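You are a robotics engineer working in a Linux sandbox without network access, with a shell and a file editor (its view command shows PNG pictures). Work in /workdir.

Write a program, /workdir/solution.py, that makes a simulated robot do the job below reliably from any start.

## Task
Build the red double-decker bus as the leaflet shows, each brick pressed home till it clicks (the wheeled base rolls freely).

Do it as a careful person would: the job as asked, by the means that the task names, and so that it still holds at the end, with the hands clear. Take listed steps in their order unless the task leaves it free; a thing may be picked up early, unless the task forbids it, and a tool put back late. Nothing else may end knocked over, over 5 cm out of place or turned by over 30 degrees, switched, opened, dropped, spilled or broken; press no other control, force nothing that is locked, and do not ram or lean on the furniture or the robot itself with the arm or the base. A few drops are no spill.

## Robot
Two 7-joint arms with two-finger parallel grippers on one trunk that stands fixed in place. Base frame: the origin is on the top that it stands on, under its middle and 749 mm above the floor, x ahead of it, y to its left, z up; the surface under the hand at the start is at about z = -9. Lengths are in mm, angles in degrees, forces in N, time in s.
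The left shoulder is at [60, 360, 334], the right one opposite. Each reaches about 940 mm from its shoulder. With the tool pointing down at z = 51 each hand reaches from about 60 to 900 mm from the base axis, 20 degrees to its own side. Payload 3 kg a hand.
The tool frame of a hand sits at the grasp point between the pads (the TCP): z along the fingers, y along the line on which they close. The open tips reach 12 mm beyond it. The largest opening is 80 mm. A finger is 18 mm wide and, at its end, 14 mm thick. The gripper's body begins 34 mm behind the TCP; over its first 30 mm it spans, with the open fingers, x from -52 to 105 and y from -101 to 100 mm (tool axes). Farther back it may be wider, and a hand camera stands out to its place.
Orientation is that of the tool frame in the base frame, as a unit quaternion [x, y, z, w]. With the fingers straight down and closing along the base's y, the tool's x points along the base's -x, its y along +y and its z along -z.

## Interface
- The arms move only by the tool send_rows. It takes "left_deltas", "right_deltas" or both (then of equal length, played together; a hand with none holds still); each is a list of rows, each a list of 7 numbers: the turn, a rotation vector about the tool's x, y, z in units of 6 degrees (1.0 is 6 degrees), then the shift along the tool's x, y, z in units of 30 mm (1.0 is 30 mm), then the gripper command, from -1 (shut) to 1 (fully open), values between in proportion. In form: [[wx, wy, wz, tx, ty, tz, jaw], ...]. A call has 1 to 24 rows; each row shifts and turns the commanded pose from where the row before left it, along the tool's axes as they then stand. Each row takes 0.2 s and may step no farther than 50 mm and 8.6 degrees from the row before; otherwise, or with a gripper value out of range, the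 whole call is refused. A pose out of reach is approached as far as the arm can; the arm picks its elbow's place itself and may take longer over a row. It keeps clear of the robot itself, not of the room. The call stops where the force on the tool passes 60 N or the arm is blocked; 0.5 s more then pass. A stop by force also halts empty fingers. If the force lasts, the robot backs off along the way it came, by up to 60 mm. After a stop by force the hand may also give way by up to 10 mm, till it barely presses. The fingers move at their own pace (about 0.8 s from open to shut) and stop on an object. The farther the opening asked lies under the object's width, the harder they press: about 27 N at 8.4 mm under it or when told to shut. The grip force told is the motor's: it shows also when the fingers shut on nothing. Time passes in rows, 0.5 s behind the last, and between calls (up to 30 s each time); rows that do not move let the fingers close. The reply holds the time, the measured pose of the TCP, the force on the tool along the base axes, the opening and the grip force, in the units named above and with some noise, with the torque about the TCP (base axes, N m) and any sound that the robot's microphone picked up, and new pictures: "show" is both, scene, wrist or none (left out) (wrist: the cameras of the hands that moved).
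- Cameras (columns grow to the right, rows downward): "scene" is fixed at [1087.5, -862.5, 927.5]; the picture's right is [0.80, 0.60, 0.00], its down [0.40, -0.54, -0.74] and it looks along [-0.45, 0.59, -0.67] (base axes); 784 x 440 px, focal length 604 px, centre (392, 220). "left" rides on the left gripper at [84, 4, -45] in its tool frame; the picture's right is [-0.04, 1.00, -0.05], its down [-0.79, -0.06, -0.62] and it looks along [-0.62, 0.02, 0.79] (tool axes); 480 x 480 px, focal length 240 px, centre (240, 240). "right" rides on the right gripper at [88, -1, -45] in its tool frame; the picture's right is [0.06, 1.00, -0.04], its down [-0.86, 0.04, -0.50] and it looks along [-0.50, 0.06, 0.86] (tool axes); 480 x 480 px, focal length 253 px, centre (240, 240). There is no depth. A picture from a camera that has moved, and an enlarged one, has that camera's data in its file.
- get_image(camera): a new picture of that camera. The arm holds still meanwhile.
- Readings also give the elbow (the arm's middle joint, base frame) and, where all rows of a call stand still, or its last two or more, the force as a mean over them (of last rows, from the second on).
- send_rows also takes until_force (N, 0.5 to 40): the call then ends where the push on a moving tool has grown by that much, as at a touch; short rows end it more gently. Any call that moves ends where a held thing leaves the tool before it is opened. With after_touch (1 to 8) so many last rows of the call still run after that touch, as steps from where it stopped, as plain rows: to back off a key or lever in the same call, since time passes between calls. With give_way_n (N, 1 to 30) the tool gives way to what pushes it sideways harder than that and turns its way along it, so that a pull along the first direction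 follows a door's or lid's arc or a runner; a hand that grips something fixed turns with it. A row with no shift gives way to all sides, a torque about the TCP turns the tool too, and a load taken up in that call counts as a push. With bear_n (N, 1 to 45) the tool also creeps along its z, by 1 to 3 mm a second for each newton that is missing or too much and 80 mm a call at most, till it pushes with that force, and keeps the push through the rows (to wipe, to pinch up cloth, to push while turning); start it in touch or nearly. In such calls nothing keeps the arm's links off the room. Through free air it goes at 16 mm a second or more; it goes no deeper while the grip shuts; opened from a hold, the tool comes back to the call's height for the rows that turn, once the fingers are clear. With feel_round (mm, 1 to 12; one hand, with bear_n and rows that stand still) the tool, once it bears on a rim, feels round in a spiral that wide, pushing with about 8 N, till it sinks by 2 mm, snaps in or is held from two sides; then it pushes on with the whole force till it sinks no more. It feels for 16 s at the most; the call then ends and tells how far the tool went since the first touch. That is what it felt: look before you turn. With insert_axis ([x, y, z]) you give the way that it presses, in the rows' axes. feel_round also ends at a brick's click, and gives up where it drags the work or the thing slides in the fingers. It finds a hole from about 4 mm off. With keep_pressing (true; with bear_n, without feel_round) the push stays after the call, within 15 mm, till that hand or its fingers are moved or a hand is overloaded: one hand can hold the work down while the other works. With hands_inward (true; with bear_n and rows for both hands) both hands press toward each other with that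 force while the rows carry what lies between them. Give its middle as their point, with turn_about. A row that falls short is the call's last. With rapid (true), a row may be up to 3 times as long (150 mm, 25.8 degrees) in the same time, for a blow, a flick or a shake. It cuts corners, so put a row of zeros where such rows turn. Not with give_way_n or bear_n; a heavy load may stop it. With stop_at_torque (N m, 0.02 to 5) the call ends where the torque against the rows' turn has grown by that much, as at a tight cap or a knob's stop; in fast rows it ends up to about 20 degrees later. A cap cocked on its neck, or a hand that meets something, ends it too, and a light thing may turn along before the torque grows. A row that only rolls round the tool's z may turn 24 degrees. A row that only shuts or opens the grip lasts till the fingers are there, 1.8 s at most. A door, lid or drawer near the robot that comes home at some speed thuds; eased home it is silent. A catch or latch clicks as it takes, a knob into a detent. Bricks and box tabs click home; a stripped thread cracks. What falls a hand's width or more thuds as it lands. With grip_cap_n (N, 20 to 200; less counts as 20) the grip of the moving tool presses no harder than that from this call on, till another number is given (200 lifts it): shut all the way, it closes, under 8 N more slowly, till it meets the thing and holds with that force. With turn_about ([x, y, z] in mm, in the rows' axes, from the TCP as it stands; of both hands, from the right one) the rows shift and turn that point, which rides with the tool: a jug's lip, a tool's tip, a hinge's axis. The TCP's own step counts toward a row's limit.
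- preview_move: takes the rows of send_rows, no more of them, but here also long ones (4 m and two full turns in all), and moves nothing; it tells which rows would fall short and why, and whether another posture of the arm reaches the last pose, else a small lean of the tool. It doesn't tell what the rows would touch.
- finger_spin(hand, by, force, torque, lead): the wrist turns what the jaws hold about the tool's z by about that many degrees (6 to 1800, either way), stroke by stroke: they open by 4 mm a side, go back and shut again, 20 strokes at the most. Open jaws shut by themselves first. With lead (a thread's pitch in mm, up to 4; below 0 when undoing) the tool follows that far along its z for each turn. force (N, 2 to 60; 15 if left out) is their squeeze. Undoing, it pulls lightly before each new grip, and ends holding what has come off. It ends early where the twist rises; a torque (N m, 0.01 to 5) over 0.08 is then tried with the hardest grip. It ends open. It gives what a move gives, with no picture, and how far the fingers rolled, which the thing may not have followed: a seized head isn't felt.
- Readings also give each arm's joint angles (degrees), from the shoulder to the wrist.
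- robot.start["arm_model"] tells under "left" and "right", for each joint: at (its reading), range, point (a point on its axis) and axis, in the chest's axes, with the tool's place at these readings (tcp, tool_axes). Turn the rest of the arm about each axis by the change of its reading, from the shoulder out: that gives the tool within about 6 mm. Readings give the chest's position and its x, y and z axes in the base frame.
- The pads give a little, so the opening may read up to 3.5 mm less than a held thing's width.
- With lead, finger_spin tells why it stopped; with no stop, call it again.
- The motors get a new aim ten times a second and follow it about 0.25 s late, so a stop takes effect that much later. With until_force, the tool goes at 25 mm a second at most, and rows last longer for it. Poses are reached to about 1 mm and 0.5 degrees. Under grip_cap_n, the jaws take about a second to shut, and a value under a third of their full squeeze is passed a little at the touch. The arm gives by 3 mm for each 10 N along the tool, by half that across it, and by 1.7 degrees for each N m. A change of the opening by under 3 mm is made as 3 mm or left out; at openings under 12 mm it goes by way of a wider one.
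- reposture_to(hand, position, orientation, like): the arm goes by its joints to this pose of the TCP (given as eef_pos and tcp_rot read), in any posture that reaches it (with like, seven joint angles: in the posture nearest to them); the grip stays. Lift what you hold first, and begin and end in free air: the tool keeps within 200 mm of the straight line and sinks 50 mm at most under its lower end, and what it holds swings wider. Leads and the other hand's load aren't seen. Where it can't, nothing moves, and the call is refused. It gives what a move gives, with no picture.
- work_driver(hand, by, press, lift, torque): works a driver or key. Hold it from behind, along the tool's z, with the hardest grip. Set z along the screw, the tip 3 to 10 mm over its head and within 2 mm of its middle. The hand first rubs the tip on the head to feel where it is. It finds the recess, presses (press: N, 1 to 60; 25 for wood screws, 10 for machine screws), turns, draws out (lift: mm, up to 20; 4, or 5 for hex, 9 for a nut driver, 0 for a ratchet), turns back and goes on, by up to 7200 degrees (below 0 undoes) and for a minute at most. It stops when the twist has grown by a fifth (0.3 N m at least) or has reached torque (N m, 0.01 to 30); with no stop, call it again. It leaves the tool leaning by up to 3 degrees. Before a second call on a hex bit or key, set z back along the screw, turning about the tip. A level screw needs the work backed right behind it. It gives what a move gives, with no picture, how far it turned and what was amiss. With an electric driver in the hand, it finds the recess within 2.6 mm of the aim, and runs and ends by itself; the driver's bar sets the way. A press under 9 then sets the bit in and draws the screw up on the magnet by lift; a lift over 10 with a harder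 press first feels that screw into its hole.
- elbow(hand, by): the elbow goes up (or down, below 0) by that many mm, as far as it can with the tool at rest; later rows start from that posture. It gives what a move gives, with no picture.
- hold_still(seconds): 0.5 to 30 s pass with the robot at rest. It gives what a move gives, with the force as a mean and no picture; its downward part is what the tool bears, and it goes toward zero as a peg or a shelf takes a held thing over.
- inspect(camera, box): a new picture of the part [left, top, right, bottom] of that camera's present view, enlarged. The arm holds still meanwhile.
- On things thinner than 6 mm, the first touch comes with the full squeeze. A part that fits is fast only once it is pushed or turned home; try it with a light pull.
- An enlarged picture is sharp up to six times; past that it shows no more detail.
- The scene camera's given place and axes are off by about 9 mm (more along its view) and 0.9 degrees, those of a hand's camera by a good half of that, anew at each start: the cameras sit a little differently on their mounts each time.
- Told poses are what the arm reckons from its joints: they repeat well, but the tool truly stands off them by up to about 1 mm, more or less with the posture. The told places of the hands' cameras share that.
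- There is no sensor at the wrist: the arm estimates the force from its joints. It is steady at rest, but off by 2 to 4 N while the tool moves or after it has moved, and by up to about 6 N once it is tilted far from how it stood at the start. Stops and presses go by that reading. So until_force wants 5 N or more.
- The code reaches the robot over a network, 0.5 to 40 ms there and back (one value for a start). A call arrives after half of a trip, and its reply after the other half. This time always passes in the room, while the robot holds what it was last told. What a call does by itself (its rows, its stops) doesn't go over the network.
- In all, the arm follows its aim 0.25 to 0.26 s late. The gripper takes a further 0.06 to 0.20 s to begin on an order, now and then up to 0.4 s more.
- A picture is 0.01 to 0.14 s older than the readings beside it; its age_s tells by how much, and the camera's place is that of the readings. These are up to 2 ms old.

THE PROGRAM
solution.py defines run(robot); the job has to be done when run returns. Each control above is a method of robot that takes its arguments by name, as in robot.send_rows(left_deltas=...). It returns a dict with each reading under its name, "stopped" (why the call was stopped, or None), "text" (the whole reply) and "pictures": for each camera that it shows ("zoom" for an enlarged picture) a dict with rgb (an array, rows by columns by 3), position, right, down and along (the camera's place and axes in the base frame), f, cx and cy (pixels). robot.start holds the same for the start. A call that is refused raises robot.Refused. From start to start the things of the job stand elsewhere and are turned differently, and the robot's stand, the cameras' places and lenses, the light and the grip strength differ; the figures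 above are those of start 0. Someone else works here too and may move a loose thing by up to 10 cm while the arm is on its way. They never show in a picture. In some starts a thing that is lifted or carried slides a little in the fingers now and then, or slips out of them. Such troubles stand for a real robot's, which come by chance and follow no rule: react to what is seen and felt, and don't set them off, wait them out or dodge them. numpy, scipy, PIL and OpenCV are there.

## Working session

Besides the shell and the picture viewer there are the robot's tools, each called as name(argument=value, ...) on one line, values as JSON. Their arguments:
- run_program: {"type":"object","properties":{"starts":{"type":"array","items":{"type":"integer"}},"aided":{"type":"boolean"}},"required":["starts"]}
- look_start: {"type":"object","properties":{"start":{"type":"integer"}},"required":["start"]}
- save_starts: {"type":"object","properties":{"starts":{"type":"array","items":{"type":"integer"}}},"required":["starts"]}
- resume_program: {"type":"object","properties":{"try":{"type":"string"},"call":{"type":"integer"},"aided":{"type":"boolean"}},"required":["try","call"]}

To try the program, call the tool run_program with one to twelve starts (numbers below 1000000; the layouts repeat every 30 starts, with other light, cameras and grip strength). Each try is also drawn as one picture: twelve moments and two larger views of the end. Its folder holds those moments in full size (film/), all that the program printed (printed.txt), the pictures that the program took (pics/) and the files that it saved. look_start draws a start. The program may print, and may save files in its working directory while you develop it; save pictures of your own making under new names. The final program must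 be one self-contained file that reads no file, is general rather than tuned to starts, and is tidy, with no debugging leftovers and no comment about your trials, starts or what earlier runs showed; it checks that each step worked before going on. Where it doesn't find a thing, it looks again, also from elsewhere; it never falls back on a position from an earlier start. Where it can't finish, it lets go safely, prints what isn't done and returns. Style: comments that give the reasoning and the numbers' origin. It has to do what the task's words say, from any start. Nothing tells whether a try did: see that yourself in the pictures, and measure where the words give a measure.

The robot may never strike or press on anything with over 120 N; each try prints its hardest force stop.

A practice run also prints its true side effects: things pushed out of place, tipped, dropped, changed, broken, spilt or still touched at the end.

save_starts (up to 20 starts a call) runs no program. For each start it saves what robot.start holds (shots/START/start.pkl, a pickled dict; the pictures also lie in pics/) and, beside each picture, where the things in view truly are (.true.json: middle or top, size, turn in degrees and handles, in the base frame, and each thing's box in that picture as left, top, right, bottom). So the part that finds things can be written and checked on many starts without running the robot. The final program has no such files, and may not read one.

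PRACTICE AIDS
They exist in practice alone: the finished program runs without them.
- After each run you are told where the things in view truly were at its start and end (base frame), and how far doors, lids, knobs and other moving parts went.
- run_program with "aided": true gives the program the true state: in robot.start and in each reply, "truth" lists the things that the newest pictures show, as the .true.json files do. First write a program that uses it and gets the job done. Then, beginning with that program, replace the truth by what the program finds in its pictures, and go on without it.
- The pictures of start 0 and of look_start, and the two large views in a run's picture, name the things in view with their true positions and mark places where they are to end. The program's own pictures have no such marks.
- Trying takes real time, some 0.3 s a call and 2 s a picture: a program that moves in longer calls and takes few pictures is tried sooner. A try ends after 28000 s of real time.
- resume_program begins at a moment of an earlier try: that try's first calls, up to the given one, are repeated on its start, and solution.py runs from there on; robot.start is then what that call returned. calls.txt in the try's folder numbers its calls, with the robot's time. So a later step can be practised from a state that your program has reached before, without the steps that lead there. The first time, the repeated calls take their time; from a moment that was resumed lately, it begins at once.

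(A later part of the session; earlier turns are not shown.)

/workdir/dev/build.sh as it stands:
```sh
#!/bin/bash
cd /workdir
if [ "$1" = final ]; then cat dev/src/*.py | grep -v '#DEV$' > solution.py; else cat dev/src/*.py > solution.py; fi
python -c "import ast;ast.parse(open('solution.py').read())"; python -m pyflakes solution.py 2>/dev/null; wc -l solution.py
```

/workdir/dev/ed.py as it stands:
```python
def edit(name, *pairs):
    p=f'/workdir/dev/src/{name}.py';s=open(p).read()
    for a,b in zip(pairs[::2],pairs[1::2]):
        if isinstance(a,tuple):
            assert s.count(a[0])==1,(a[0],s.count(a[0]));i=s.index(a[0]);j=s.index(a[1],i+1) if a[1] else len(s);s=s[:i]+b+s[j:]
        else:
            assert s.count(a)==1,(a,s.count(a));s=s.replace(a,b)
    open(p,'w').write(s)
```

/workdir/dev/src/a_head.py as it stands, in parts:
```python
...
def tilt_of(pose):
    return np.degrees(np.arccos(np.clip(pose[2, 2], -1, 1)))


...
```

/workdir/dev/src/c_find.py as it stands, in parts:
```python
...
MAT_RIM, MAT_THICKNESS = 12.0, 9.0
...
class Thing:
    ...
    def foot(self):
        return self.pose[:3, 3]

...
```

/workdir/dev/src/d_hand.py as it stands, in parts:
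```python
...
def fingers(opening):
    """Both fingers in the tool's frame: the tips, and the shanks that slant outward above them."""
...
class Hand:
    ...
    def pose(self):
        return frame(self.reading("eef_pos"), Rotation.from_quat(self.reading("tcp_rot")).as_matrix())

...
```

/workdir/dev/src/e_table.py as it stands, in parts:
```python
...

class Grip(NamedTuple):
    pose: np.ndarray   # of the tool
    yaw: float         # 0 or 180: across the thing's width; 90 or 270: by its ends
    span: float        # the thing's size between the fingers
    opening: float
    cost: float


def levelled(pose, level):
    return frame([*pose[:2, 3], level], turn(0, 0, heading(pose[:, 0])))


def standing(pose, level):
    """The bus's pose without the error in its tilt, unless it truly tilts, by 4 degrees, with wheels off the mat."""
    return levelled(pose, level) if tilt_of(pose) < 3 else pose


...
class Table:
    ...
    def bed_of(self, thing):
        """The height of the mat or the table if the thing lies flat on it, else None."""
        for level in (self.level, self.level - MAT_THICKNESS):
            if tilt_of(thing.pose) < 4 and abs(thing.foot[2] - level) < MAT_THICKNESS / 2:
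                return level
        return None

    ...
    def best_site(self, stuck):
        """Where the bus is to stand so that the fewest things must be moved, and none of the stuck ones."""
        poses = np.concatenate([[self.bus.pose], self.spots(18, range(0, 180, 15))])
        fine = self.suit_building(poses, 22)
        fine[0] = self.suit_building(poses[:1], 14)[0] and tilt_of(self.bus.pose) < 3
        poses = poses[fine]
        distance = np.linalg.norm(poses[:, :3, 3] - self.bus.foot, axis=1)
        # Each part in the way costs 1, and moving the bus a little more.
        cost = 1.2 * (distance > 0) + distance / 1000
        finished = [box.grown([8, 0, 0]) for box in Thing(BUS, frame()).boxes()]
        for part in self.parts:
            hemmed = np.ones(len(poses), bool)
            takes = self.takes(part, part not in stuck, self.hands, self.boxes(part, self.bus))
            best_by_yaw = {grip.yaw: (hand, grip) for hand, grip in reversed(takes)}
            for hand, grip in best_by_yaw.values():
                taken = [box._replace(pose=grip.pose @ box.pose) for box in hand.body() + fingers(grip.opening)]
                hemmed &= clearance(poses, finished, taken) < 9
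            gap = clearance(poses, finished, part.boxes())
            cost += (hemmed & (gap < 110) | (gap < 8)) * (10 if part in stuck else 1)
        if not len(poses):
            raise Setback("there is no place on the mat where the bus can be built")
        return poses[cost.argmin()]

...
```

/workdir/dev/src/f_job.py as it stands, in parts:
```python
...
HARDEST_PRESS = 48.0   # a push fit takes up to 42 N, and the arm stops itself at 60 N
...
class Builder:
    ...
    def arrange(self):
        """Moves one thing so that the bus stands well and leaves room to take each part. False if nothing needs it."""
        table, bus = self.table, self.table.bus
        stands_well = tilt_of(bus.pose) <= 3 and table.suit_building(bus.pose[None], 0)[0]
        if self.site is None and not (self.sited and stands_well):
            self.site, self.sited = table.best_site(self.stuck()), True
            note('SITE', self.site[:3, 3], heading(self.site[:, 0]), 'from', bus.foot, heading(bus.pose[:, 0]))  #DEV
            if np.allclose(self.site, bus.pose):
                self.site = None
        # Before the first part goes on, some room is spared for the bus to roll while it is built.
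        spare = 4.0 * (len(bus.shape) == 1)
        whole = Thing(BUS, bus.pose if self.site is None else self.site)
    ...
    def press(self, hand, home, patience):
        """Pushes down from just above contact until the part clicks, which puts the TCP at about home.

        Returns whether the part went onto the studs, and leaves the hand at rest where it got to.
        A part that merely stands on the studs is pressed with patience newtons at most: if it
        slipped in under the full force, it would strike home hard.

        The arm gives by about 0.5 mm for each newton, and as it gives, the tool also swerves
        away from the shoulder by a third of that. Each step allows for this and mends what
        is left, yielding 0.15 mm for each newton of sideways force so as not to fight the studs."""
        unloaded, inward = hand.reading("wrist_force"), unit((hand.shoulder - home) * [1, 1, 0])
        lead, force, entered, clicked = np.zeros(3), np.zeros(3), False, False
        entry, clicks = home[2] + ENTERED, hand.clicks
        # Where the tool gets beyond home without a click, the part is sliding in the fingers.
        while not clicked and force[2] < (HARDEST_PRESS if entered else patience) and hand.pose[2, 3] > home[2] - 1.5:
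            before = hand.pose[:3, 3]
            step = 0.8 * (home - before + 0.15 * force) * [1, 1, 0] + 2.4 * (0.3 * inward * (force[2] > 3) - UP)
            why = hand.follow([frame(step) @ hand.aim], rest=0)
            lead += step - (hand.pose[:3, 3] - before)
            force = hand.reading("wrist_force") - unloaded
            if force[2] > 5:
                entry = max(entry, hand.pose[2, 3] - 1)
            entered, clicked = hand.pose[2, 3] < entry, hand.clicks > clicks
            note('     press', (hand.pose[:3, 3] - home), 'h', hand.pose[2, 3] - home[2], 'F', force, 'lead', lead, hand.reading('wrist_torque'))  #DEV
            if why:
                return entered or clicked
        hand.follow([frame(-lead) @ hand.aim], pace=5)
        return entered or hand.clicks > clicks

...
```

```bash
cd /workdir/dev; cat > e.py <<'EOF'
from ed import edit
edit('e_table',
'''

class Grip(NamedTuple):''','''
BUS_ASKEW = 3.0        # with wheels off the mat the bus tilts by 4 degrees; much less is an error of the fit


class Grip(NamedTuple):'''[1:].join(['','']) if False else '''
@@
class Grip(NamedTuple):''',
'''    """The bus's pose without the error in its tilt, unless it truly tilts, by 4 degrees, with wheels off the mat."""
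    return levelled(pose, level) if tilt_of(pose) < 3 else pose
''','''    """The bus's pose, made level unless it truly stands askew."""
    return levelled(pose, level) if tilt_of(pose) < BUS_ASKEW else pose
''',
'''        for level in (self.level, self.level - MAT_THICKNESS):
            if tilt_of(thing.pose) < 4 and abs(thing.foot[2] - level) < MAT_THICKNESS / 2:
''','''        flat = tilt_of(thing.pose) < (BUS_ASKEW if thing is self.bus else 4)
        for level in (self.level, self.level - MAT_THICKNESS):
            if flat and abs(thing.foot[2] - level) < MAT_THICKNESS / 2:
''',
'''tilt_of(self.bus.pose) < 3
''','''tilt_of(self.bus.pose) < BUS_ASKEW
''')
s=open('src/e_table.py').read()
s=s.replace('\n@@\n','BUS_ASKEW = 3.0        # with wheels off the mat the bus tilts by 4 degrees; much less is an error of the fit\n\n\n')
open('src/e_table.py','w').write(s)
edit('f_job',
'''tilt_of(bus.pose) <= 3 and''','''tilt_of(bus.pose) < BUS_ASKEW and''',
'''        # Where the tool gets beyond home without a click, the part is sliding in the fingers.
        while not clicked and force[2] < (HARDEST_PRESS if entered else patience) and hand.pose[2, 3] > home[2] - 1.5:
''','''        # Where the tool gets beyond home without a click, a held part is sliding in the fingers.
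        deepest = home[2] - (1.5 if hand.load else 5)
        while not clicked and force[2] < (HARDEST_PRESS if entered else patience) and hand.pose[2, 3] > deepest:
''')
EOF
PYTHONPATH=. python e.py; sed -n 1,22p src/e_table.py; ./build.sh
```

```text
# ---------------------------------------------------------------- planning
LOOSE_HEIGHT = BRICK + STUD_HEIGHT
SOLE_GAP = 1.2         # between the fingertips and the ground when they grip a plate
FINGER_PLAY = 4.5      # between each open finger and the part
STEEPEST_LEAN = 72.0   # of the tool from straight down; beyond it the forearm comes near the table
BUS_ASKEW = 3.0        # with wheels off the mat the bus tilts by 4 degrees; much less is an error of the fit


class Grip(NamedTuple):
    pose: np.ndarray   # of the tool
    yaw: float         # 0 or 180: across the thing's width; 90 or 270: by its ends
    span: float        # the thing's size between the fingers
    opening: float
    cost: float


def levelled(pose, level):
    return frame([*pose[:2, 3], level], turn(0, 0, heading(pose[:, 0])))


1979 solution.py
```

run_program(starts=[508,509,523,524,528,529,7770,7772,7773,7776,7780,7781])

```text
start 508: the program ran to its end; ended at 885 s after 605 calls; force stops 0; side effects: none; picture: runs/036_start508/film.png
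truly, at the start (base frame, mm): black wheeled base middle [488.0, -55.0, 23.0], turned 112.0 degrees; red two-by-four brick middle [506.0, 74.0, 17.0], turned 70.0 degrees; red two-by-four brick middle [625.0, -183.0, 17.0], turned -94.0 degrees; yellow two-by-two brick middle [409.0, -359.0, 17.0], turned -25.0 degrees; black two-by-two brick middle [680.0, -193.0, 17.0], turned 145.0 degrees; light blue two-by-four brick middle [638.0, 249.0, 17.0], turned -70.0 degrees; light blue two-by-four brick middle [482.0, -367.0, 17.0], turned -96.0 degrees; white two-by-three building plate middle [672.0, -373.0, 10.0], turned -139.0 degrees; white two-by-four building plate middle [610.0, -388.0, 10.0], turned 135.0 degrees; white two-by-three building plate middle [492.0, -206.0, 10.0], turned 73.0 degrees; red two-by-four brick middle [651.0, -280.0, 17.0], turned -43.0 degrees; red two-by-four brick middle [648.0, -1.0, 17.0], turned -120.0 degrees; black two-by-two brick middle [643.0, -73.0, 17.0], turned 46.0 degrees; light blue two-by-four brick middle [451.0, -302.0, 17.0], turned -8.0 degrees; red two-by-two brick middle [428.0, -234.0, 17.0], turned -155.0 degrees; light blue two-by-four brick middle [456.0, 170.0, 17.0], turned -110.0 degrees
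truly, at the end (base frame, mm): black wheeled base middle [482.0, -59.0, 23.0], turned 167.0 degrees; red two-by-four brick middle [529.0, -70.0, 93.0], turned 167.0 degrees; red two-by-four brick middle [466.0, -55.0, 49.0], turned -13.0 degrees; yellow two-by-two brick middle [420.0, -45.0, 49.0], turned 77.0 degrees; black two-by-two brick middle [420.0, -45.0, 93.0], turned -103.0 degrees; light blue two-by-four brick middle [435.0, -48.0, 113.0], turned 167.0 degrees; light blue two-by-four brick middle [529.0, -70.0, 113.0], turned 167.0 degrees; white two-by-three building plate middle [427.0, -47.0, 81.0], turned -13.0 degrees; white two-by-four building plate middle [482.0, -59.0, 81.0], turned -13.0 degrees; white two-by-three building plate middle [536.0, -72.0, 81.0], turned -13.0 degrees; red two-by-four brick middle [466.0, -55.0, 93.0], turned -13.0 degrees; red two-by-four brick middle [529.0, -70.0, 49.0], turned 167.0 degrees; black two-by-two brick middle [544.0, -73.0, 68.0], turned -13.0 degrees; light blue two-by-four brick middle [497.0, -63.0, 68.0], turned 167.0 degrees; red two-by-two brick middle [482.0, -59.0, 113.0], turned -13.0 degrees; light blue two-by-four brick middle [435.0, -48.0, 68.0], turned 167.0 degrees
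The bus is built.

start 509: the program ran to its end; ended at 852 s after 570 calls; force stops 0; side effects: none; picture: runs/036_start509/film.png
truly, at the start (base frame, mm): black wheeled base middle [401.0, -215.0, 21.0], turned 106.0 degrees; red two-by-four brick middle [486.0, -557.0, 14.0], turned 39.0 degrees; red two-by-four brick middle [466.0, -131.0, 14.0], turned 74.0 degrees; yellow two-by-two brick middle [586.0, -570.0, 14.0], turned -149.0 degrees; black two-by-two brick middle [617.0, -308.0, 14.0], turned -44.0 degrees; light blue two-by-four brick middle [477.0, -33.0, 14.0], turned 16.0 degrees; light blue two-by-four brick middle [525.0, -617.0, 14.0], turned -51.0 degrees; white two-by-three building plate middle [769.0, -583.0, 5.0], turned 129.0 degrees; white two-by-four building plate middle [661.0, -551.0, 8.0], turned 152.0 degrees; white two-by-three building plate middle [694.0, -409.0, 8.0], turned 61.0 degrees; red two-by-four brick middle [601.0, -429.0, 14.0], turned 168.0 degrees; red two-by-four brick middle [478.0, -444.0, 14.0], turned -135.0 degrees; black two-by-two brick middle [627.0, -375.0, 14.0], turned -170.0 degrees; light blue two-by-four brick middle [621.0, 104.0, 14.0], turned -91.0 degrees; red two-by-two brick middle [650.0, -69.0, 14.0], turned 27.0 degrees; light blue two-by-four brick middle [573.0, -239.0, 14.0], turned 42.0 degrees
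truly, at the end (base frame, mm): black wheeled base middle [427.0, -138.0, 21.0], turned 102.0 degrees; red two-by-four brick middle [423.0, -122.0, 91.0], turned 102.0 degrees; red two-by-four brick middle [437.0, -185.0, 46.0], turned 102.0 degrees; yellow two-by-two brick middle [413.0, -76.0, 46.0], turned -78.0 degrees; black two-by-two brick middle [441.0, -201.0, 66.0], turned -168.0 degrees; light blue two-by-four brick middle [417.0, -91.0, 66.0], turned 102.0 degrees; light blue two-by-four brick middle [417.0, -91.0, 111.0], turned 102.0 degrees; white two-by-three building plate middle [415.0, -83.0, 78.0], turned -78.0 degrees; white two-by-four building plate middle [427.0, -138.0, 78.0], turned -78.0 degrees; white two-by-three building plate middle [439.0, -193.0, 79.0], turned -78.0 degrees; red two-by-four brick middle [437.0, -185.0, 91.0], turned -78.0 degrees; red two-by-four brick middle [424.0, -122.0, 46.0], turned -78.0 degrees; black two-by-two brick middle [413.0, -76.0, 91.0], turned -78.0 degrees; light blue two-by-four brick middle [437.0, -185.0, 111.0], turned -78.0 degrees; red two-by-two brick middle [427.0, -138.0, 110.0], turned 102.0 degrees; light blue two-by-four brick middle [430.0, -154.0, 66.0], turned 102.0 degrees
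The bus is built.

start 523: the program ran to its end; ended at 939 s after 618 calls; force stops 0; side effects: none; picture: runs/036_start523/film.png
truly, at the start (base frame, mm): black wheeled base middle [439.0, 158.0, 21.0], turned 108.0 degrees; red two-by-four brick middle [414.0, -118.0, 15.0], turned -47.0 degrees; red two-by-four brick middle [357.0, -343.0, 15.0], turned 69.0 degrees; yellow two-by-two brick middle [515.0, -174.0, 15.0], turned -66.0 degrees; black two-by-two brick middle [612.0, -59.0, 15.0], turned 6.0 degrees; light blue two-by-four brick middle [551.0, 138.0, 15.0], turned -129.0 degrees; light blue two-by-four brick middle [496.0, -290.0, 15.0], turned -44.0 degrees; white two-by-three building plate middle [575.0, -368.0, 8.0], turned 162.0 degrees; white two-by-four building plate middle [374.0, -194.0, 8.0], turned -138.0 degrees; white two-by-three building plate middle [618.0, -166.0, 8.0], turned 131.0 degrees; red two-by-four brick middle [376.0, 39.0, 15.0], turned -75.0 degrees; red two-by-four brick middle [602.0, 35.0, 15.0], turned -87.0 degrees; black two-by-two brick middle [374.0, -34.0, 15.0], turned 75.0 degrees; light blue two-by-four brick middle [399.0, -307.0, 15.0], turned 155.0 degrees; red two-by-two brick middle [600.0, -320.0, 15.0], turned 63.0 degrees; light blue two-by-four brick middle [509.0, 44.0, 15.0], turned -155.0 degrees
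truly, at the end (base frame, mm): black wheeled base middle [411.0, 177.0, 21.0], turned 85.0 degrees; red two-by-four brick middle [407.0, 130.0, 92.0], turned -95.0 degrees; red two-by-four brick middle [413.0, 193.0, 92.0], turned 85.0 degrees; yellow two-by-two brick middle [417.0, 241.0, 47.0], turned -5.0 degrees; black two-by-two brick middle [417.0, 241.0, 92.0], turned -5.0 degrees; light blue two-by-four brick middle [415.0, 225.0, 66.0], turned -95.0 degrees; light blue two-by-four brick middle [407.0, 130.0, 111.0], turned -95.0 degrees; white two-by-three building plate middle [416.0, 233.0, 79.0], turned -95.0 degrees; white two-by-four building plate middle [411.0, 177.0, 79.0], turned -95.0 degrees; white two-by-three building plate middle [407.0, 122.0, 79.0], turned 85.0 degrees; red two-by-four brick middle [407.0, 130.0, 47.0], turned -95.0 degrees; red two-by-four brick middle [413.0, 193.0, 47.0], turned -95.0 degrees; black two-by-two brick middle [406.0, 114.0, 66.0], turned 85.0 degrees; light blue two-by-four brick middle [415.0, 225.0, 111.0], turned -95.0 degrees; red two-by-two brick middle [411.0, 177.0, 111.0], turned 85.0 degrees; light blue two-by-four brick middle [410.0, 162.0, 66.0], turned -95.0 degrees
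Setback: the fingers met something beside the white 2x3 plate
The bus is built.

start 524: the program ran to its end; ended at 908 s after 603 calls; force stops 0; side effects: none; picture: runs/036_start524/film.png
truly, at the start (base frame, mm): black wheeled base middle [330.0, 51.0, 25.0], turned -101.0 degrees; red two-by-four brick middle [520.0, -247.0, 19.0], turned -81.0 degrees; red two-by-four brick middle [413.0, -271.0, 19.0], turned -54.0 degrees; yellow two-by-two brick middle [448.0, -92.0, 19.0], turned -94.0 degrees; black two-by-two brick middle [458.0, -326.0, 19.0], turned 6.0 degrees; light blue two-by-four brick middle [493.0, 230.0, 19.0], turned 44.0 degrees; light blue two-by-four brick middle [344.0, -288.0, 19.0], turned -43.0 degrees; white two-by-three building plate middle [349.0, -187.0, 12.0], turned 85.0 degrees; white two-by-four building plate middle [614.0, -341.0, 12.0], turned 115.0 degrees; white two-by-three building plate middle [537.0, -337.0, 12.0], turned -117.0 degrees; red two-by-four brick middle [367.0, 283.0, 19.0], turned -101.0 degrees; red two-by-four brick middle [631.0, 18.0, 19.0], turned 131.0 degrees; black two-by-two brick middle [579.0, -54.0, 19.0], turned -20.0 degrees; light blue two-by-four brick middle [466.0, -177.0, 19.0], turned 64.0 degrees; red two-by-two brick middle [336.0, -124.0, 19.0], turned -158.0 degrees; light blue two-by-four brick middle [473.0, 74.0, 19.0], turned -8.0 degrees
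truly, at the end (base frame, mm): black wheeled base middle [372.0, 76.0, 25.0], turned -90.0 degrees; red two-by-four brick middle [371.0, 28.0, 96.0], turned -90.0 degrees; red two-by-four brick middle [372.0, 92.0, 96.0], turned -90.0 degrees; yellow two-by-two brick middle [372.0, 140.0, 51.0], turned -90.0 degrees; black two-by-two brick middle [372.0, 140.0, 96.0], turned 90.0 degrees; light blue two-by-four brick middle [372.0, 60.0, 70.0], turned 90.0 degrees; light blue two-by-four brick middle [372.0, 124.0, 115.0], turned -90.0 degrees; white two-by-three building plate middle [371.0, 20.0, 83.0], turned 90.0 degrees; white two-by-four building plate middle [372.0, 76.0, 83.0], turned 90.0 degrees; white two-by-three building plate middle [372.0, 132.0, 83.0], turned -90.0 degrees; red two-by-four brick middle [372.0, 28.0, 51.0], turned -90.0 degrees; red two-by-four brick middle [372.0, 92.0, 51.0], turned 90.0 degrees; black two-by-two brick middle [371.0, 12.0, 70.0], turned 0.0 degrees; light blue two-by-four brick middle [371.0, 28.0, 115.0], turned 90.0 degrees; red two-by-two brick middle [372.0, 76.0, 115.0], turned 90.0 degrees; light blue two-by-four brick middle [372.0, 124.0, 70.0], turned 90.0 degrees
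The bus is built.

start 528: the program ran to its end; ended at 1231 s after 782 calls; force stops 0; side effects: none; picture: runs/036_start528/film.png
truly, at the start (base frame, mm): black wheeled base middle [577.0, 73.0, 24.0], turned 101.0 degrees; red two-by-four brick middle [474.0, 75.0, 17.0], turned -93.0 degrees; red two-by-four brick middle [494.0, -305.0, 17.0], turned -29.0 degrees; yellow two-by-two brick middle [378.0, -98.0, 17.0], turned 87.0 degrees; black two-by-two brick middle [636.0, 131.0, 17.0], turned 104.0 degrees; light blue two-by-four brick middle [425.0, -196.0, 17.0], turned -176.0 degrees; light blue two-by-four brick middle [505.0, -111.0, 17.0], turned 38.0 degrees; white two-by-three building plate middle [648.0, -154.0, 11.0], turned -51.0 degrees; white two-by-four building plate middle [694.0, -261.0, 11.0], turned -50.0 degrees; white two-by-three building plate middle [404.0, -271.0, 11.0], turned -152.0 degrees; red two-by-four brick middle [404.0, 121.0, 17.0], turned 52.0 degrees; red two-by-four brick middle [415.0, 216.0, 17.0], turned 163.0 degrees; black two-by-two brick middle [337.0, 199.0, 17.0], turned -94.0 degrees; light blue two-by-four brick middle [705.0, -64.0, 13.0], turned 97.0 degrees; red two-by-two brick middle [439.0, -100.0, 17.0], turned -130.0 degrees; light blue two-by-four brick middle [452.0, 327.0, 17.0], turned -61.0 degrees
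truly, at the end (base frame, mm): black wheeled base middle [496.0, 46.0, 24.0], turned 143.0 degrees; red two-by-four brick middle [535.0, 17.0, 49.0], turned -37.0 degrees; red two-by-four brick middle [484.0, 56.0, 94.0], turned 143.0 degrees; yellow two-by-two brick middle [445.0, 85.0, 49.0], turned 53.0 degrees; black two-by-two brick middle [548.0, 8.0, 69.0], turned 143.0 degrees; light blue two-by-four brick middle [458.0, 75.0, 114.0], turned -37.0 degrees; light blue two-by-four brick middle [509.0, 37.0, 69.0], turned -37.0 degrees; white two-by-three building plate middle [541.0, 13.0, 81.0], turned 143.0 degrees; white two-by-four building plate middle [496.0, 46.0, 81.0], turned -37.0 degrees; white two-by-three building plate middle [452.0, 80.0, 81.0], turned -37.0 degrees; red two-by-four brick middle [535.0, 17.0, 94.0], turned -37.0 degrees; red two-by-four brick middle [484.0, 56.0, 49.0], turned -37.0 degrees; black two-by-two brick middle [445.0, 85.0, 94.0], turned -127.0 degrees; light blue two-by-four brick middle [458.0, 75.0, 69.0], turned 143.0 degrees; red two-by-two brick middle [496.0, 46.0, 114.0], turned -37.0 degrees; light blue two-by-four brick middle [535.0, 17.0, 113.0], turned -37.0 degrees
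Setback: the red 2x4 brick met something as it was put down
Setback: the fingers met something beside the red 2x4 brick
Setback: the fingers met something beside the red 2x4 brick
The bus is built.

start 529: the program ran to its end; ended at 997 s after 652 calls; force stops 0; side effects: none; picture: runs/036_start529/film.png
truly, at the start (base frame, mm): black wheeled base middle [394.0, 181.0, 24.0], turned 108.0 degrees; red two-by-four brick middle [655.0, 55.0, 17.0], turned -117.0 degrees; red two-by-four brick middle [402.0, -313.0, 17.0], turned 28.0 degrees; yellow two-by-two brick middle [455.0, -112.0, 17.0], turned -60.0 degrees; black two-by-two brick middle [536.0, -234.0, 17.0], turned 115.0 degrees; light blue two-by-four brick middle [477.0, 227.0, 17.0], turned -11.0 degrees; light blue two-by-four brick middle [454.0, -231.0, 17.0], turned -171.0 degrees; white two-by-three building plate middle [595.0, -118.0, 11.0], turned 26.0 degrees; white two-by-four building plate middle [668.0, -359.0, 8.0], turned 17.0 degrees; white two-by-three building plate middle [700.0, -252.0, 11.0], turned -5.0 degrees; red two-by-four brick middle [686.0, 185.0, 17.0], turned 56.0 degrees; red two-by-four brick middle [437.0, -25.0, 17.0], turned -114.0 degrees; black two-by-two brick middle [580.0, 157.0, 17.0], turned 34.0 degrees; light blue two-by-four brick middle [449.0, -369.0, 13.0], turned -176.0 degrees; red two-by-two brick middle [564.0, 23.0, 17.0], turned 41.0 degrees; light blue two-by-four brick middle [610.0, -210.0, 17.0], turned -78.0 degrees
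truly, at the end (base frame, mm): black wheeled base middle [432.0, 183.0, 24.0], turned 91.0 degrees; red two-by-four brick middle [432.0, 199.0, 49.0], turned -89.0 degrees; red two-by-four brick middle [432.0, 199.0, 94.0], turned 91.0 degrees; yellow two-by-two brick middle [431.0, 247.0, 49.0], turned -89.0 degrees; black two-by-two brick middle [431.0, 247.0, 94.0], turned -179.0 degrees; light blue two-by-four brick middle [432.0, 167.0, 68.0], turned -89.0 degrees; light blue two-by-four brick middle [433.0, 135.0, 113.0], turned -89.0 degrees; white two-by-three building plate middle [433.0, 127.0, 81.0], turned 91.0 degrees; white two-by-four building plate middle [432.0, 183.0, 81.0], turned 91.0 degrees; white two-by-three building plate middle [431.0, 239.0, 81.0], turned 91.0 degrees; red two-by-four brick middle [433.0, 135.0, 94.0], turned 91.0 degrees; red two-by-four brick middle [433.0, 135.0, 49.0], turned -89.0 degrees; black two-by-two brick middle [433.0, 119.0, 68.0], turned 1.0 degrees; light blue two-by-four brick middle [431.0, 231.0, 113.0], turned -89.0 degrees; red two-by-two brick middle [432.0, 183.0, 113.0], turned 1.0 degrees; light blue two-by-four brick middle [431.0, 231.0, 68.0], turned -89.0 degrees
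Setback: the blue 2x4 brick isn't where it was
Setback: the red 2x4 brick slipped out of the fingers
The bus is built.

start 7770: the program ran to its end; ended at 828 s after 562 calls; force stops 0; side effects: none; picture: runs/036_start7770/film.png
truly, at the start (base frame, mm): black wheeled base middle [528.0, -22.0, 18.0], turned 165.0 degrees; red two-by-four brick middle [531.0, 188.0, 11.0], turned -144.0 degrees; red two-by-four brick middle [368.0, -188.0, 11.0], turned -65.0 degrees; yellow two-by-two brick middle [370.0, -83.0, 11.0], turned 42.0 degrees; black two-by-two brick middle [381.0, -384.0, 11.0], turned -126.0 degrees; light blue two-by-four brick middle [410.0, 177.0, 11.0], turned -37.0 degrees; light blue two-by-four brick middle [690.0, 216.0, 11.0], turned 97.0 degrees; white two-by-three building plate middle [478.0, -379.0, 5.0], turned -92.0 degrees; white two-by-four building plate middle [557.0, -161.0, 5.0], turned -92.0 degrees; white two-by-three building plate middle [649.0, -325.0, 5.0], turned -51.0 degrees; red two-by-four brick middle [365.0, -316.0, 11.0], turned 21.0 degrees; red two-by-four brick middle [437.0, 111.0, 11.0], turned -15.0 degrees; black two-by-two brick middle [478.0, -144.0, 11.0], turned 42.0 degrees; light blue two-by-four brick middle [609.0, -213.0, 11.0], turned 43.0 degrees; red two-by-two brick middle [531.0, -302.0, 11.0], turned 132.0 degrees; light blue two-by-four brick middle [611.0, -401.0, 11.0], turned -131.0 degrees
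truly, at the end (base frame, mm): black wheeled base middle [547.0, -40.0, 18.0], turned -169.0 degrees; red two-by-four brick middle [594.0, -31.0, 88.0], turned 11.0 degrees; red two-by-four brick middle [594.0, -31.0, 43.0], turned 11.0 degrees; yellow two-by-two brick middle [484.0, -52.0, 43.0], turned 11.0 degrees; black two-by-two brick middle [484.0, -52.0, 88.0], turned 11.0 degrees; light blue two-by-four brick middle [594.0, -31.0, 107.0], turned 11.0 degrees; light blue two-by-four brick middle [500.0, -49.0, 62.0], turned 11.0 degrees; white two-by-three building plate middle [492.0, -51.0, 75.0], turned 11.0 degrees; white two-by-four building plate middle [547.0, -40.0, 75.0], turned -169.0 degrees; white two-by-three building plate middle [602.0, -30.0, 75.0], turned -169.0 degrees; red two-by-four brick middle [531.0, -43.0, 88.0], turned -169.0 degrees; red two-by-four brick middle [531.0, -43.0, 43.0], turned -169.0 degrees; black two-by-two brick middle [610.0, -28.0, 62.0], turned -79.0 degrees; light blue two-by-four brick middle [563.0, -37.0, 62.0], turned 11.0 degrees; red two-by-two brick middle [547.0, -40.0, 107.0], turned 101.0 degrees; light blue two-by-four brick middle [500.0, -49.0, 107.0], turned 11.0 degrees
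The bus is built.

start 7772: the program ran to its end; ended at 1034 s after 673 calls; force stops 0; side effects: none; picture: runs/036_start7772/film.png
truly, at the start (base frame, mm): black wheeled base middle [578.0, 343.0, 15.0], turned 172.0 degrees; red two-by-four brick middle [430.0, 26.0, 13.0], turned 1.0 degrees; red two-by-four brick middle [421.0, -145.0, 13.0], turned -95.0 degrees; yellow two-by-two brick middle [581.0, -313.0, 13.0], turned 162.0 degrees; black two-by-two brick middle [620.0, -186.0, 13.0], turned -66.0 degrees; light blue two-by-four brick middle [438.0, 320.0, 13.0], turned -118.0 degrees; light blue two-by-four brick middle [478.0, 110.0, 13.0], turned 164.0 degrees; white two-by-three building plate middle [770.0, -301.0, 2.0], turned 53.0 degrees; white two-by-four building plate middle [486.0, -370.0, 5.0], turned -70.0 degrees; white two-by-three building plate middle [707.0, -95.0, 7.0], turned 60.0 degrees; red two-by-four brick middle [463.0, -286.0, 13.0], turned 172.0 degrees; red two-by-four brick middle [605.0, -21.0, 13.0], turned -113.0 degrees; black two-by-two brick middle [575.0, 36.0, 13.0], turned -118.0 degrees; light blue two-by-four brick middle [696.0, -177.0, 13.0], turned -117.0 degrees; red two-by-two brick middle [417.0, 229.0, 13.0], turned 151.0 degrees; light blue two-by-four brick middle [616.0, -109.0, 13.0], turned -130.0 degrees
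truly, at the end (base frame, mm): black wheeled base middle [452.0, 195.0, 19.0], turned 118.0 degrees; red two-by-four brick middle [475.0, 152.0, 45.0], turned -62.0 degrees; red two-by-four brick middle [445.0, 209.0, 45.0], turned -62.0 degrees; yellow two-by-two brick middle [422.0, 251.0, 45.0], turned -152.0 degrees; black two-by-two brick middle [422.0, 251.0, 90.0], turned 28.0 degrees; light blue two-by-four brick middle [475.0, 152.0, 109.0], turned -62.0 degrees; light blue two-by-four brick middle [460.0, 181.0, 64.0], turned 118.0 degrees; white two-by-three building plate middle [426.0, 244.0, 77.0], turned 118.0 degrees; white two-by-four building plate middle [452.0, 195.0, 77.0], turned -62.0 degrees; white two-by-three building plate middle [479.0, 145.0, 77.0], turned 118.0 degrees; red two-by-four brick middle [444.0, 209.0, 90.0], turned -62.0 degrees; red two-by-four brick middle [475.0, 152.0, 90.0], turned -62.0 degrees; black two-by-two brick middle [482.0, 138.0, 64.0], turned -152.0 degrees; light blue two-by-four brick middle [429.0, 237.0, 109.0], turned -62.0 degrees; red two-by-two brick middle [452.0, 195.0, 109.0], turned 119.0 degrees; light blue two-by-four brick middle [429.0, 237.0, 64.0], turned -62.0 degrees
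Setback: the white 2x3 plate slipped out of the fingers
Setback: the red 2x4 brick slipped out of the fingers
The bus is built.

start 7773: the program ran to its end; ended at 826 s after 557 calls; force stops 0; side effects: none; picture: runs/036_start7773/film.png
truly, at the start (base frame, mm): black wheeled base middle [385.0, 33.0, 21.0], turned 108.0 degrees; red two-by-four brick middle [445.0, 187.0, 14.0], turned -11.0 degrees; red two-by-four brick middle [602.0, 257.0, 14.0], turned -12.0 degrees; yellow two-by-two brick middle [521.0, -221.0, 14.0], turned 67.0 degrees; black two-by-two brick middle [344.0, -137.0, 14.0], turned -5.0 degrees; light blue two-by-four brick middle [497.0, -298.0, 14.0], turned 47.0 degrees; light blue two-by-four brick middle [542.0, -408.0, 14.0], turned -23.0 degrees; white two-by-three building plate middle [287.0, -268.0, 8.0], turned 89.0 degrees; white two-by-four building plate middle [374.0, -282.0, 8.0], turned -47.0 degrees; white two-by-three building plate middle [590.0, -246.0, 8.0], turned -150.0 degrees; red two-by-four brick middle [448.0, -191.0, 14.0], turned -103.0 degrees; red two-by-four brick middle [504.0, -1.0, 14.0], turned 5.0 degrees; black two-by-two brick middle [632.0, -155.0, 14.0], turned 29.0 degrees; light blue two-by-four brick middle [374.0, -398.0, 14.0], turned 19.0 degrees; red two-by-two brick middle [322.0, -185.0, 14.0], turned 3.0 degrees; light blue two-by-four brick middle [690.0, 232.0, 14.0], turned 2.0 degrees
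truly, at the end (base frame, mm): black wheeled base middle [448.0, 34.0, 21.0], turned 168.0 degrees; red two-by-four brick middle [495.0, 24.0, 46.0], turned -12.0 degrees; red two-by-four brick middle [432.0, 37.0, 91.0], turned 168.0 degrees; yellow two-by-two brick middle [385.0, 47.0, 46.0], turned 168.0 degrees; black two-by-two brick middle [385.0, 47.0, 91.0], turned 78.0 degrees; light blue two-by-four brick middle [401.0, 44.0, 66.0], turned 168.0 degrees; light blue two-by-four brick middle [495.0, 24.0, 110.0], turned -12.0 degrees; white two-by-three building plate middle [502.0, 23.0, 78.0], turned 168.0 degrees; white two-by-four building plate middle [448.0, 34.0, 78.0], turned -12.0 degrees; white two-by-three building plate middle [393.0, 46.0, 78.0], turned -12.0 degrees; red two-by-four brick middle [495.0, 24.0, 91.0], turned 168.0 degrees; red two-by-four brick middle [432.0, 37.0, 46.0], turned -12.0 degrees; black two-by-two brick middle [510.0, 21.0, 66.0], turned -102.0 degrees; light blue two-by-four brick middle [401.0, 44.0, 110.0], turned 168.0 degrees; red two-by-two brick middle [448.0, 34.0, 110.0], turned 78.0 degrees; light blue two-by-four brick middle [463.0, 31.0, 66.0], turned -12.0 degrees
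The bus is built.

start 7776: the program ran to its end; ended at 823 s after 561 calls; force stops 0; side effects: none; picture: runs/036_start7776/film.png
truly, at the start (base frame, mm): black wheeled base middle [469.0, 210.0, 24.0], turned 82.0 degrees; red two-by-four brick middle [617.0, -175.0, 18.0], turned 23.0 degrees; red two-by-four brick middle [597.0, 154.0, 18.0], turned -11.0 degrees; yellow two-by-two brick middle [543.0, 38.0, 18.0], turned -9.0 degrees; black two-by-two brick middle [419.0, -244.0, 18.0], turned -160.0 degrees; light blue two-by-four brick middle [642.0, 272.0, 18.0], turned -68.0 degrees; light blue two-by-four brick middle [427.0, -89.0, 18.0], turned 149.0 degrees; white two-by-three building plate middle [680.0, -300.0, 12.0], turned -48.0 degrees; white two-by-four building plate middle [519.0, -246.0, 12.0], turned 72.0 degrees; white two-by-three building plate middle [513.0, -102.0, 12.0], turned -134.0 degrees; red two-by-four brick middle [693.0, 20.0, 18.0], turned -153.0 degrees; red two-by-four brick middle [687.0, 192.0, 18.0], turned -10.0 degrees; black two-by-two brick middle [519.0, -17.0, 18.0], turned -20.0 degrees; light blue two-by-four brick middle [546.0, -168.0, 18.0], turned 94.0 degrees; red two-by-two brick middle [470.0, -156.0, 18.0], turned -24.0 degrees; light blue two-by-four brick middle [364.0, -298.0, 18.0], turned -148.0 degrees
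truly, at the end (base frame, mm): black wheeled base middle [463.0, 153.0, 24.0], turned 83.0 degrees; red two-by-four brick middle [465.0, 169.0, 95.0], turned 83.0 degrees; red two-by-four brick middle [458.0, 106.0, 50.0], turned -97.0 degrees; yellow two-by-two brick middle [471.0, 217.0, 50.0], turned 173.0 degrees; black two-by-two brick middle [471.0, 217.0, 95.0], turned -97.0 degrees; light blue two-by-four brick middle [461.0, 138.0, 69.0], turned -97.0 degrees; light blue two-by-four brick middle [469.0, 201.0, 69.0], turned 83.0 degrees; white two-by-three building plate middle [470.0, 209.0, 82.0], turned -97.0 degrees; white two-by-four building plate middle [463.0, 153.0, 82.0], turned 83.0 degrees; white two-by-three building plate middle [457.0, 98.0, 82.0], turned -97.0 degrees; red two-by-four brick middle [457.0, 106.0, 95.0], turned -97.0 degrees; red two-by-four brick middle [465.0, 169.0, 50.0], turned -97.0 degrees; black two-by-two brick middle [456.0, 90.0, 69.0], turned -97.0 degrees; light blue two-by-four brick middle [457.0, 106.0, 114.0], turned 83.0 degrees; red two-by-two brick middle [463.0, 153.0, 114.0], turned -7.0 degrees; light blue two-by-four brick middle [469.0, 201.0, 114.0], turned -97.0 degrees
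The bus is built.

start 7780: the program ran to its end; ended at 903 s after 614 calls; force stops 0; side effects: none; picture: runs/036_start7780/film.png
truly, at the start (base frame, mm): black wheeled base middle [466.0, 54.0, 19.0], turned 2.0 degrees; red two-by-four brick middle [628.0, 333.0, 13.0], turned -179.0 degrees; red two-by-four brick middle [680.0, -213.0, 13.0], turned 105.0 degrees; yellow two-by-two brick middle [689.0, -139.0, 13.0], turned 14.0 degrees; black two-by-two brick middle [602.0, -314.0, 13.0], turned -72.0 degrees; light blue two-by-four brick middle [642.0, 54.0, 13.0], turned 81.0 degrees; light blue two-by-four brick middle [612.0, -220.0, 13.0], turned -71.0 degrees; white two-by-three building plate middle [613.0, -128.0, 6.0], turned -110.0 degrees; white two-by-four building plate middle [712.0, -22.0, 6.0], turned -109.0 degrees; white two-by-three building plate middle [719.0, -333.0, 5.0], turned -173.0 degrees; red two-by-four brick middle [541.0, 226.0, 13.0], turned -102.0 degrees; red two-by-four brick middle [459.0, -273.0, 13.0], turned -166.0 degrees; black two-by-two brick middle [618.0, -55.0, 13.0], turned 81.0 degrees; light blue two-by-four brick middle [425.0, -164.0, 13.0], turned 167.0 degrees; red two-by-two brick middle [551.0, -77.0, 13.0], turned 175.0 degrees; light blue two-by-four brick middle [401.0, 156.0, 13.0], turned 80.0 degrees
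truly, at the end (base frame, mm): black wheeled base middle [512.0, 55.0, 19.0], turned 18.0 degrees; red two-by-four brick middle [527.0, 60.0, 45.0], turned -162.0 degrees; red two-by-four brick middle [527.0, 60.0, 90.0], turned 18.0 degrees; yellow two-by-two brick middle [572.0, 75.0, 45.0], turned -72.0 degrees; black two-by-two brick middle [572.0, 75.0, 90.0], turned -72.0 degrees; light blue two-by-four brick middle [496.0, 50.0, 64.0], turned -162.0 degrees; light blue two-by-four brick middle [557.0, 70.0, 109.0], turned -162.0 degrees; white two-by-three building plate middle [458.0, 37.0, 77.0], turned 18.0 degrees; white two-by-four building plate middle [512.0, 55.0, 77.0], turned -162.0 degrees; white two-by-three building plate middle [565.0, 72.0, 77.0], turned -162.0 degrees; red two-by-four brick middle [466.0, 40.0, 45.0], turned -162.0 degrees; red two-by-four brick middle [466.0, 40.0, 90.0], turned 18.0 degrees; black two-by-two brick middle [451.0, 35.0, 64.0], turned -162.0 degrees; light blue two-by-four brick middle [466.0, 39.0, 109.0], turned -162.0 degrees; red two-by-two brick middle [512.0, 55.0, 109.0], turned 108.0 degrees; light blue two-by-four brick middle [557.0, 70.0, 64.0], turned -162.0 degrees
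Setback: the blue 2x4 brick slipped out of the fingers
Setback: the blue 2x4 brick slipped out of the fingers
Setback: the blue 2x4 brick slipped out of the fingers
The bus is built.

start 7781: the program ran to its end; ended at 1090 s after 728 calls; force stops 0; side effects: none; picture: runs/036_start7781/film.png
truly, at the start (base frame, mm): black wheeled base middle [412.0, 208.0, 23.0], turned 82.0 degrees; red two-by-four brick middle [627.0, 18.0, 16.0], turned -34.0 degrees; red two-by-four brick middle [676.0, -86.0, 16.0], turned 155.0 degrees; yellow two-by-two brick middle [488.0, -298.0, 16.0], turned 55.0 degrees; black two-by-two brick middle [581.0, -210.0, 16.0], turned -26.0 degrees; light blue two-by-four brick middle [492.0, 78.0, 16.0], turned 93.0 degrees; light blue two-by-four brick middle [600.0, -278.0, 16.0], turned 156.0 degrees; white two-by-three building plate middle [406.0, -196.0, 10.0], turned -55.0 degrees; white two-by-four building plate middle [682.0, -254.0, 10.0], turned -133.0 degrees; white two-by-three building plate middle [649.0, -161.0, 10.0], turned -98.0 degrees; red two-by-four brick middle [622.0, 107.0, 16.0], turned -166.0 degrees; red two-by-four brick middle [489.0, 302.0, 16.0], turned -81.0 degrees; black two-by-two brick middle [524.0, 14.0, 16.0], turned -127.0 degrees; light blue two-by-four brick middle [400.0, -86.0, 16.0], turned 80.0 degrees; red two-by-two brick middle [684.0, 175.0, 16.0], turned 145.0 degrees; light blue two-by-four brick middle [574.0, -78.0, 16.0], turned 170.0 degrees
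truly, at the end (base frame, mm): black wheeled base middle [409.0, 203.0, 23.0], turned 82.0 degrees; red two-by-four brick middle [402.0, 155.0, 93.0], turned -98.0 degrees; red two-by-four brick middle [411.0, 218.0, 93.0], turned 82.0 degrees; yellow two-by-two brick middle [418.0, 266.0, 48.0], turned 82.0 degrees; black two-by-two brick middle [418.0, 266.0, 93.0], turned -8.0 degrees; light blue two-by-four brick middle [416.0, 250.0, 67.0], turned 82.0 degrees; light blue two-by-four brick middle [416.0, 250.0, 112.0], turned -98.0 degrees; white two-by-three building plate middle [417.0, 258.0, 80.0], turned -98.0 degrees; white two-by-four building plate middle [409.0, 203.0, 80.0], turned -98.0 degrees; white two-by-three building plate middle [401.0, 147.0, 80.0], turned -98.0 degrees; red two-by-four brick middle [412.0, 218.0, 48.0], turned 82.0 degrees; red two-by-four brick middle [402.0, 155.0, 48.0], turned -98.0 degrees; black two-by-two brick middle [400.0, 139.0, 67.0], turned -98.0 degrees; light blue two-by-four brick middle [402.0, 155.0, 112.0], turned 82.0 degrees; red two-by-two brick middle [409.0, 203.0, 112.0], turned 82.0 degrees; light blue two-by-four brick middle [407.0, 187.0, 67.0], turned -98.0 degrees
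Setback: the yellow 2x2 brick slipped out of the fingers
Setback: the blue 2x4 brick met something as it was put down
Setback: the red 2x5 plate slipped out of the fingers
The bus is built.
```

```bash
cd /workdir/runs; for s in 523 528 7781; do echo == $s; grep -n -B5 "SETBACK.*met" 036_start$s/log.txt | sed 's/the force on the tool changed by as much as was asked; the commanded pose now//' | cut -c1-220; done; for d in 036_start*; do echo "$d clicks $(grep -c 'heard.*click' $d/log.txt) pop $(grep -c 'heard.*pop' $d/log.txt) notclicked $(grep -c 'CHECK False' $d/log.txt) missed $(grep -c 'click False False' $d/log.txt)"; done; grep -h SLIP 036_start7780/log.txt
```

```text
== 523
239-ADD 9 white 2x3 plate [ 566.91 -219.63    3.31] 478.1 cpu 75.16
240-   straighten [ 30.  21. -14. 132.  10.  28. -46.] [ 15.  20.   0. 132.  -0.  28. -38.] [0.08 0.14 0.33 0.01 0.08 0.05]
241-   examine right white 2x3 plate mark 0.95 change [-0.31  0.24 -0.48 -0.02 -0.    0.08] z -0.48 tilt 0.02
242-   hover right yaw 180 lean 0.0 open 40.6 cost -7.25 mark 0.98 [ 0.15  0.08 -0.3  -0.02  0.04  0.01]
243-      stopped 489.5 stopped in row 4 (right hand):  l [ 567.4 -219.8   37.8] [-1.5 -0.4 -0.6] 40.7
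244:SETBACK 9 the fingers met something beside the white 2x3 plate
== 528
67-   shut short -0.53 z 18.57 err [ 0.26 -0.28 -0.43] 62.9 46.8 [-2.2 -0.1  0.6] 159.4
68-   load mark 0.85 [-0.06 -0.17  0.21  0.25 -0.04  0.06] sd [0.03 0.12 0.06 0.13 0.11 0.19]
69-      stopped 164.9 stopped in row 4 (left hand):  li [378.  303.2  50.3] [ 0.4 -0.3  5.6] 62.6
70-      stopped 166.6 stopped in row 2 (left hand):  li [378.  303.   50.3] [-2.7  0.   4.8] 62.6
71-   put red 2x4 brick [377.71 303.03   5.93] 82.15 tipped 0.0 lean 0.28 short 26.57 [-2.  -1.   2.1] [ 44.5  10.3 -23.8 165.6  38.8   6.3 -25.5]
72:SETBACK 1 the red 2x4 brick met something as it was put down
--
115-MOVE red 2x4 brick [374.85 303.53  17.39] 217.2
116-   straighten [ 37. -15. -34. 170. -20.  25. -76.] [ 12. -14.  -3. 171.  -2.  23. -88.] [ 0.17 -0.32 -0.22 -0.22  0.08  0.05]
117-   examine left red 2x4 brick mark 0.81 change [-0.31 -0.7   1.23 -0.79  0.23 -0.04] z 12.47 tilt 22.37
118-   hover left yaw 90 lean 22.37 open 72.6 cost -7.25 mark 0.86 [ 0.3   0.12  0.    0.74 -0.42 -0.02]
119-      stopped 264.0 stopped in row 8 (left hand):  li [375.6 310.8  48.7] [-3.1  2.1  1.1] 71.6
120:SETBACK 1 the fingers met something beside the red 2x4 brick
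--
160-MOVE red 2x4 brick [374.88 302.69  19.02] 308.2
161-   straighten [ 25. -15. -19. 170. -12.  24. -81.] [ 11. -14.  -2. 171.  -1.  23. -88.] [ 0.06 -0.29  0.42 -0.   -0.06 -0.01]
162-   examine left red 2x4 brick mark 0.81 change [ 0.87  1.03 -0.01  1.16 -0.06 -0.17] z 12.75 tilt 22.76
163-   hover left yaw 270 lean 22.76 open 72.6 cost -7.25 mark 0.86 [-0.02 -0.44 -0.23 -1.28  0.08  0.07]
164-      stopped 354.7 stopped in row 8 (left hand):  li [375.5 311.6  48.7] [-3.2  1.3  1.3] 71.6
165:SETBACK 1 the fingers met something beside the red 2x4 brick
== 7781
161-   shut short 0.27 z 19.07 err [0.15 0.05 0.07] 63.0 39.1 [1.3 0.8 1.1] 352.4
162-   load mark 0.82 [-0.19 -0.68 -0.25  0.32 -0.    0.11] sd [0.04 0.12 0.06 0.13 0.11 0.19]
163-      stopped 359.7 stopped in row 8 (right hand):  l [554.5  66.5  27. ] [1.2 1.1 0.6] 62.7
164-      stopped 361.6 stopped in row 2 (right hand):  l [554.4  67.7  27.1] [ 0.9  0.7 -0.1] 62.7
165-   put blue 2x4 brick [553.38  67.16   4.03] -116.02 tipped 0.0 lean 0.07 short 4.07 [1.4 1.1 0. ] [ 18.6  47.8  23.8  99.9 -29.   38.7 -95.4]
166:SETBACK 3 the blue 2x4 brick met something as it was put down
036_start508 clicks 17 pop 0 notclicked 2 missed 4
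036_start509 clicks 17 pop 0 notclicked 0 missed 2
036_start523 clicks 17 pop 0 notclicked 0 missed 1
036_start524 clicks 17 pop 0 notclicked 1 missed 1
036_start528 clicks 17 pop 0 notclicked 0 missed 4
036_start529 clicks 17 pop 0 notclicked 0 missed 2
036_start7770 clicks 17 pop 0 notclicked 0 missed 0
036_start7772 clicks 17 pop 0 notclicked 0 missed 0
036_start7773 clicks 17 pop 0 notclicked 1 missed 2
036_start7776 clicks 17 pop 0 notclicked 0 missed 0
036_start7780 clicks 17 pop 0 notclicked 0 missed 1
036_start7781 clicks 17 pop 0 notclicked 0 missed 2
      SLIP 599.6 [449.7 -49.4 120.6]
      SLIP 647.0 [ 459.  -212.3   53.3]
      SLIP 689.3 [463.4 -97.1  76.7]
```

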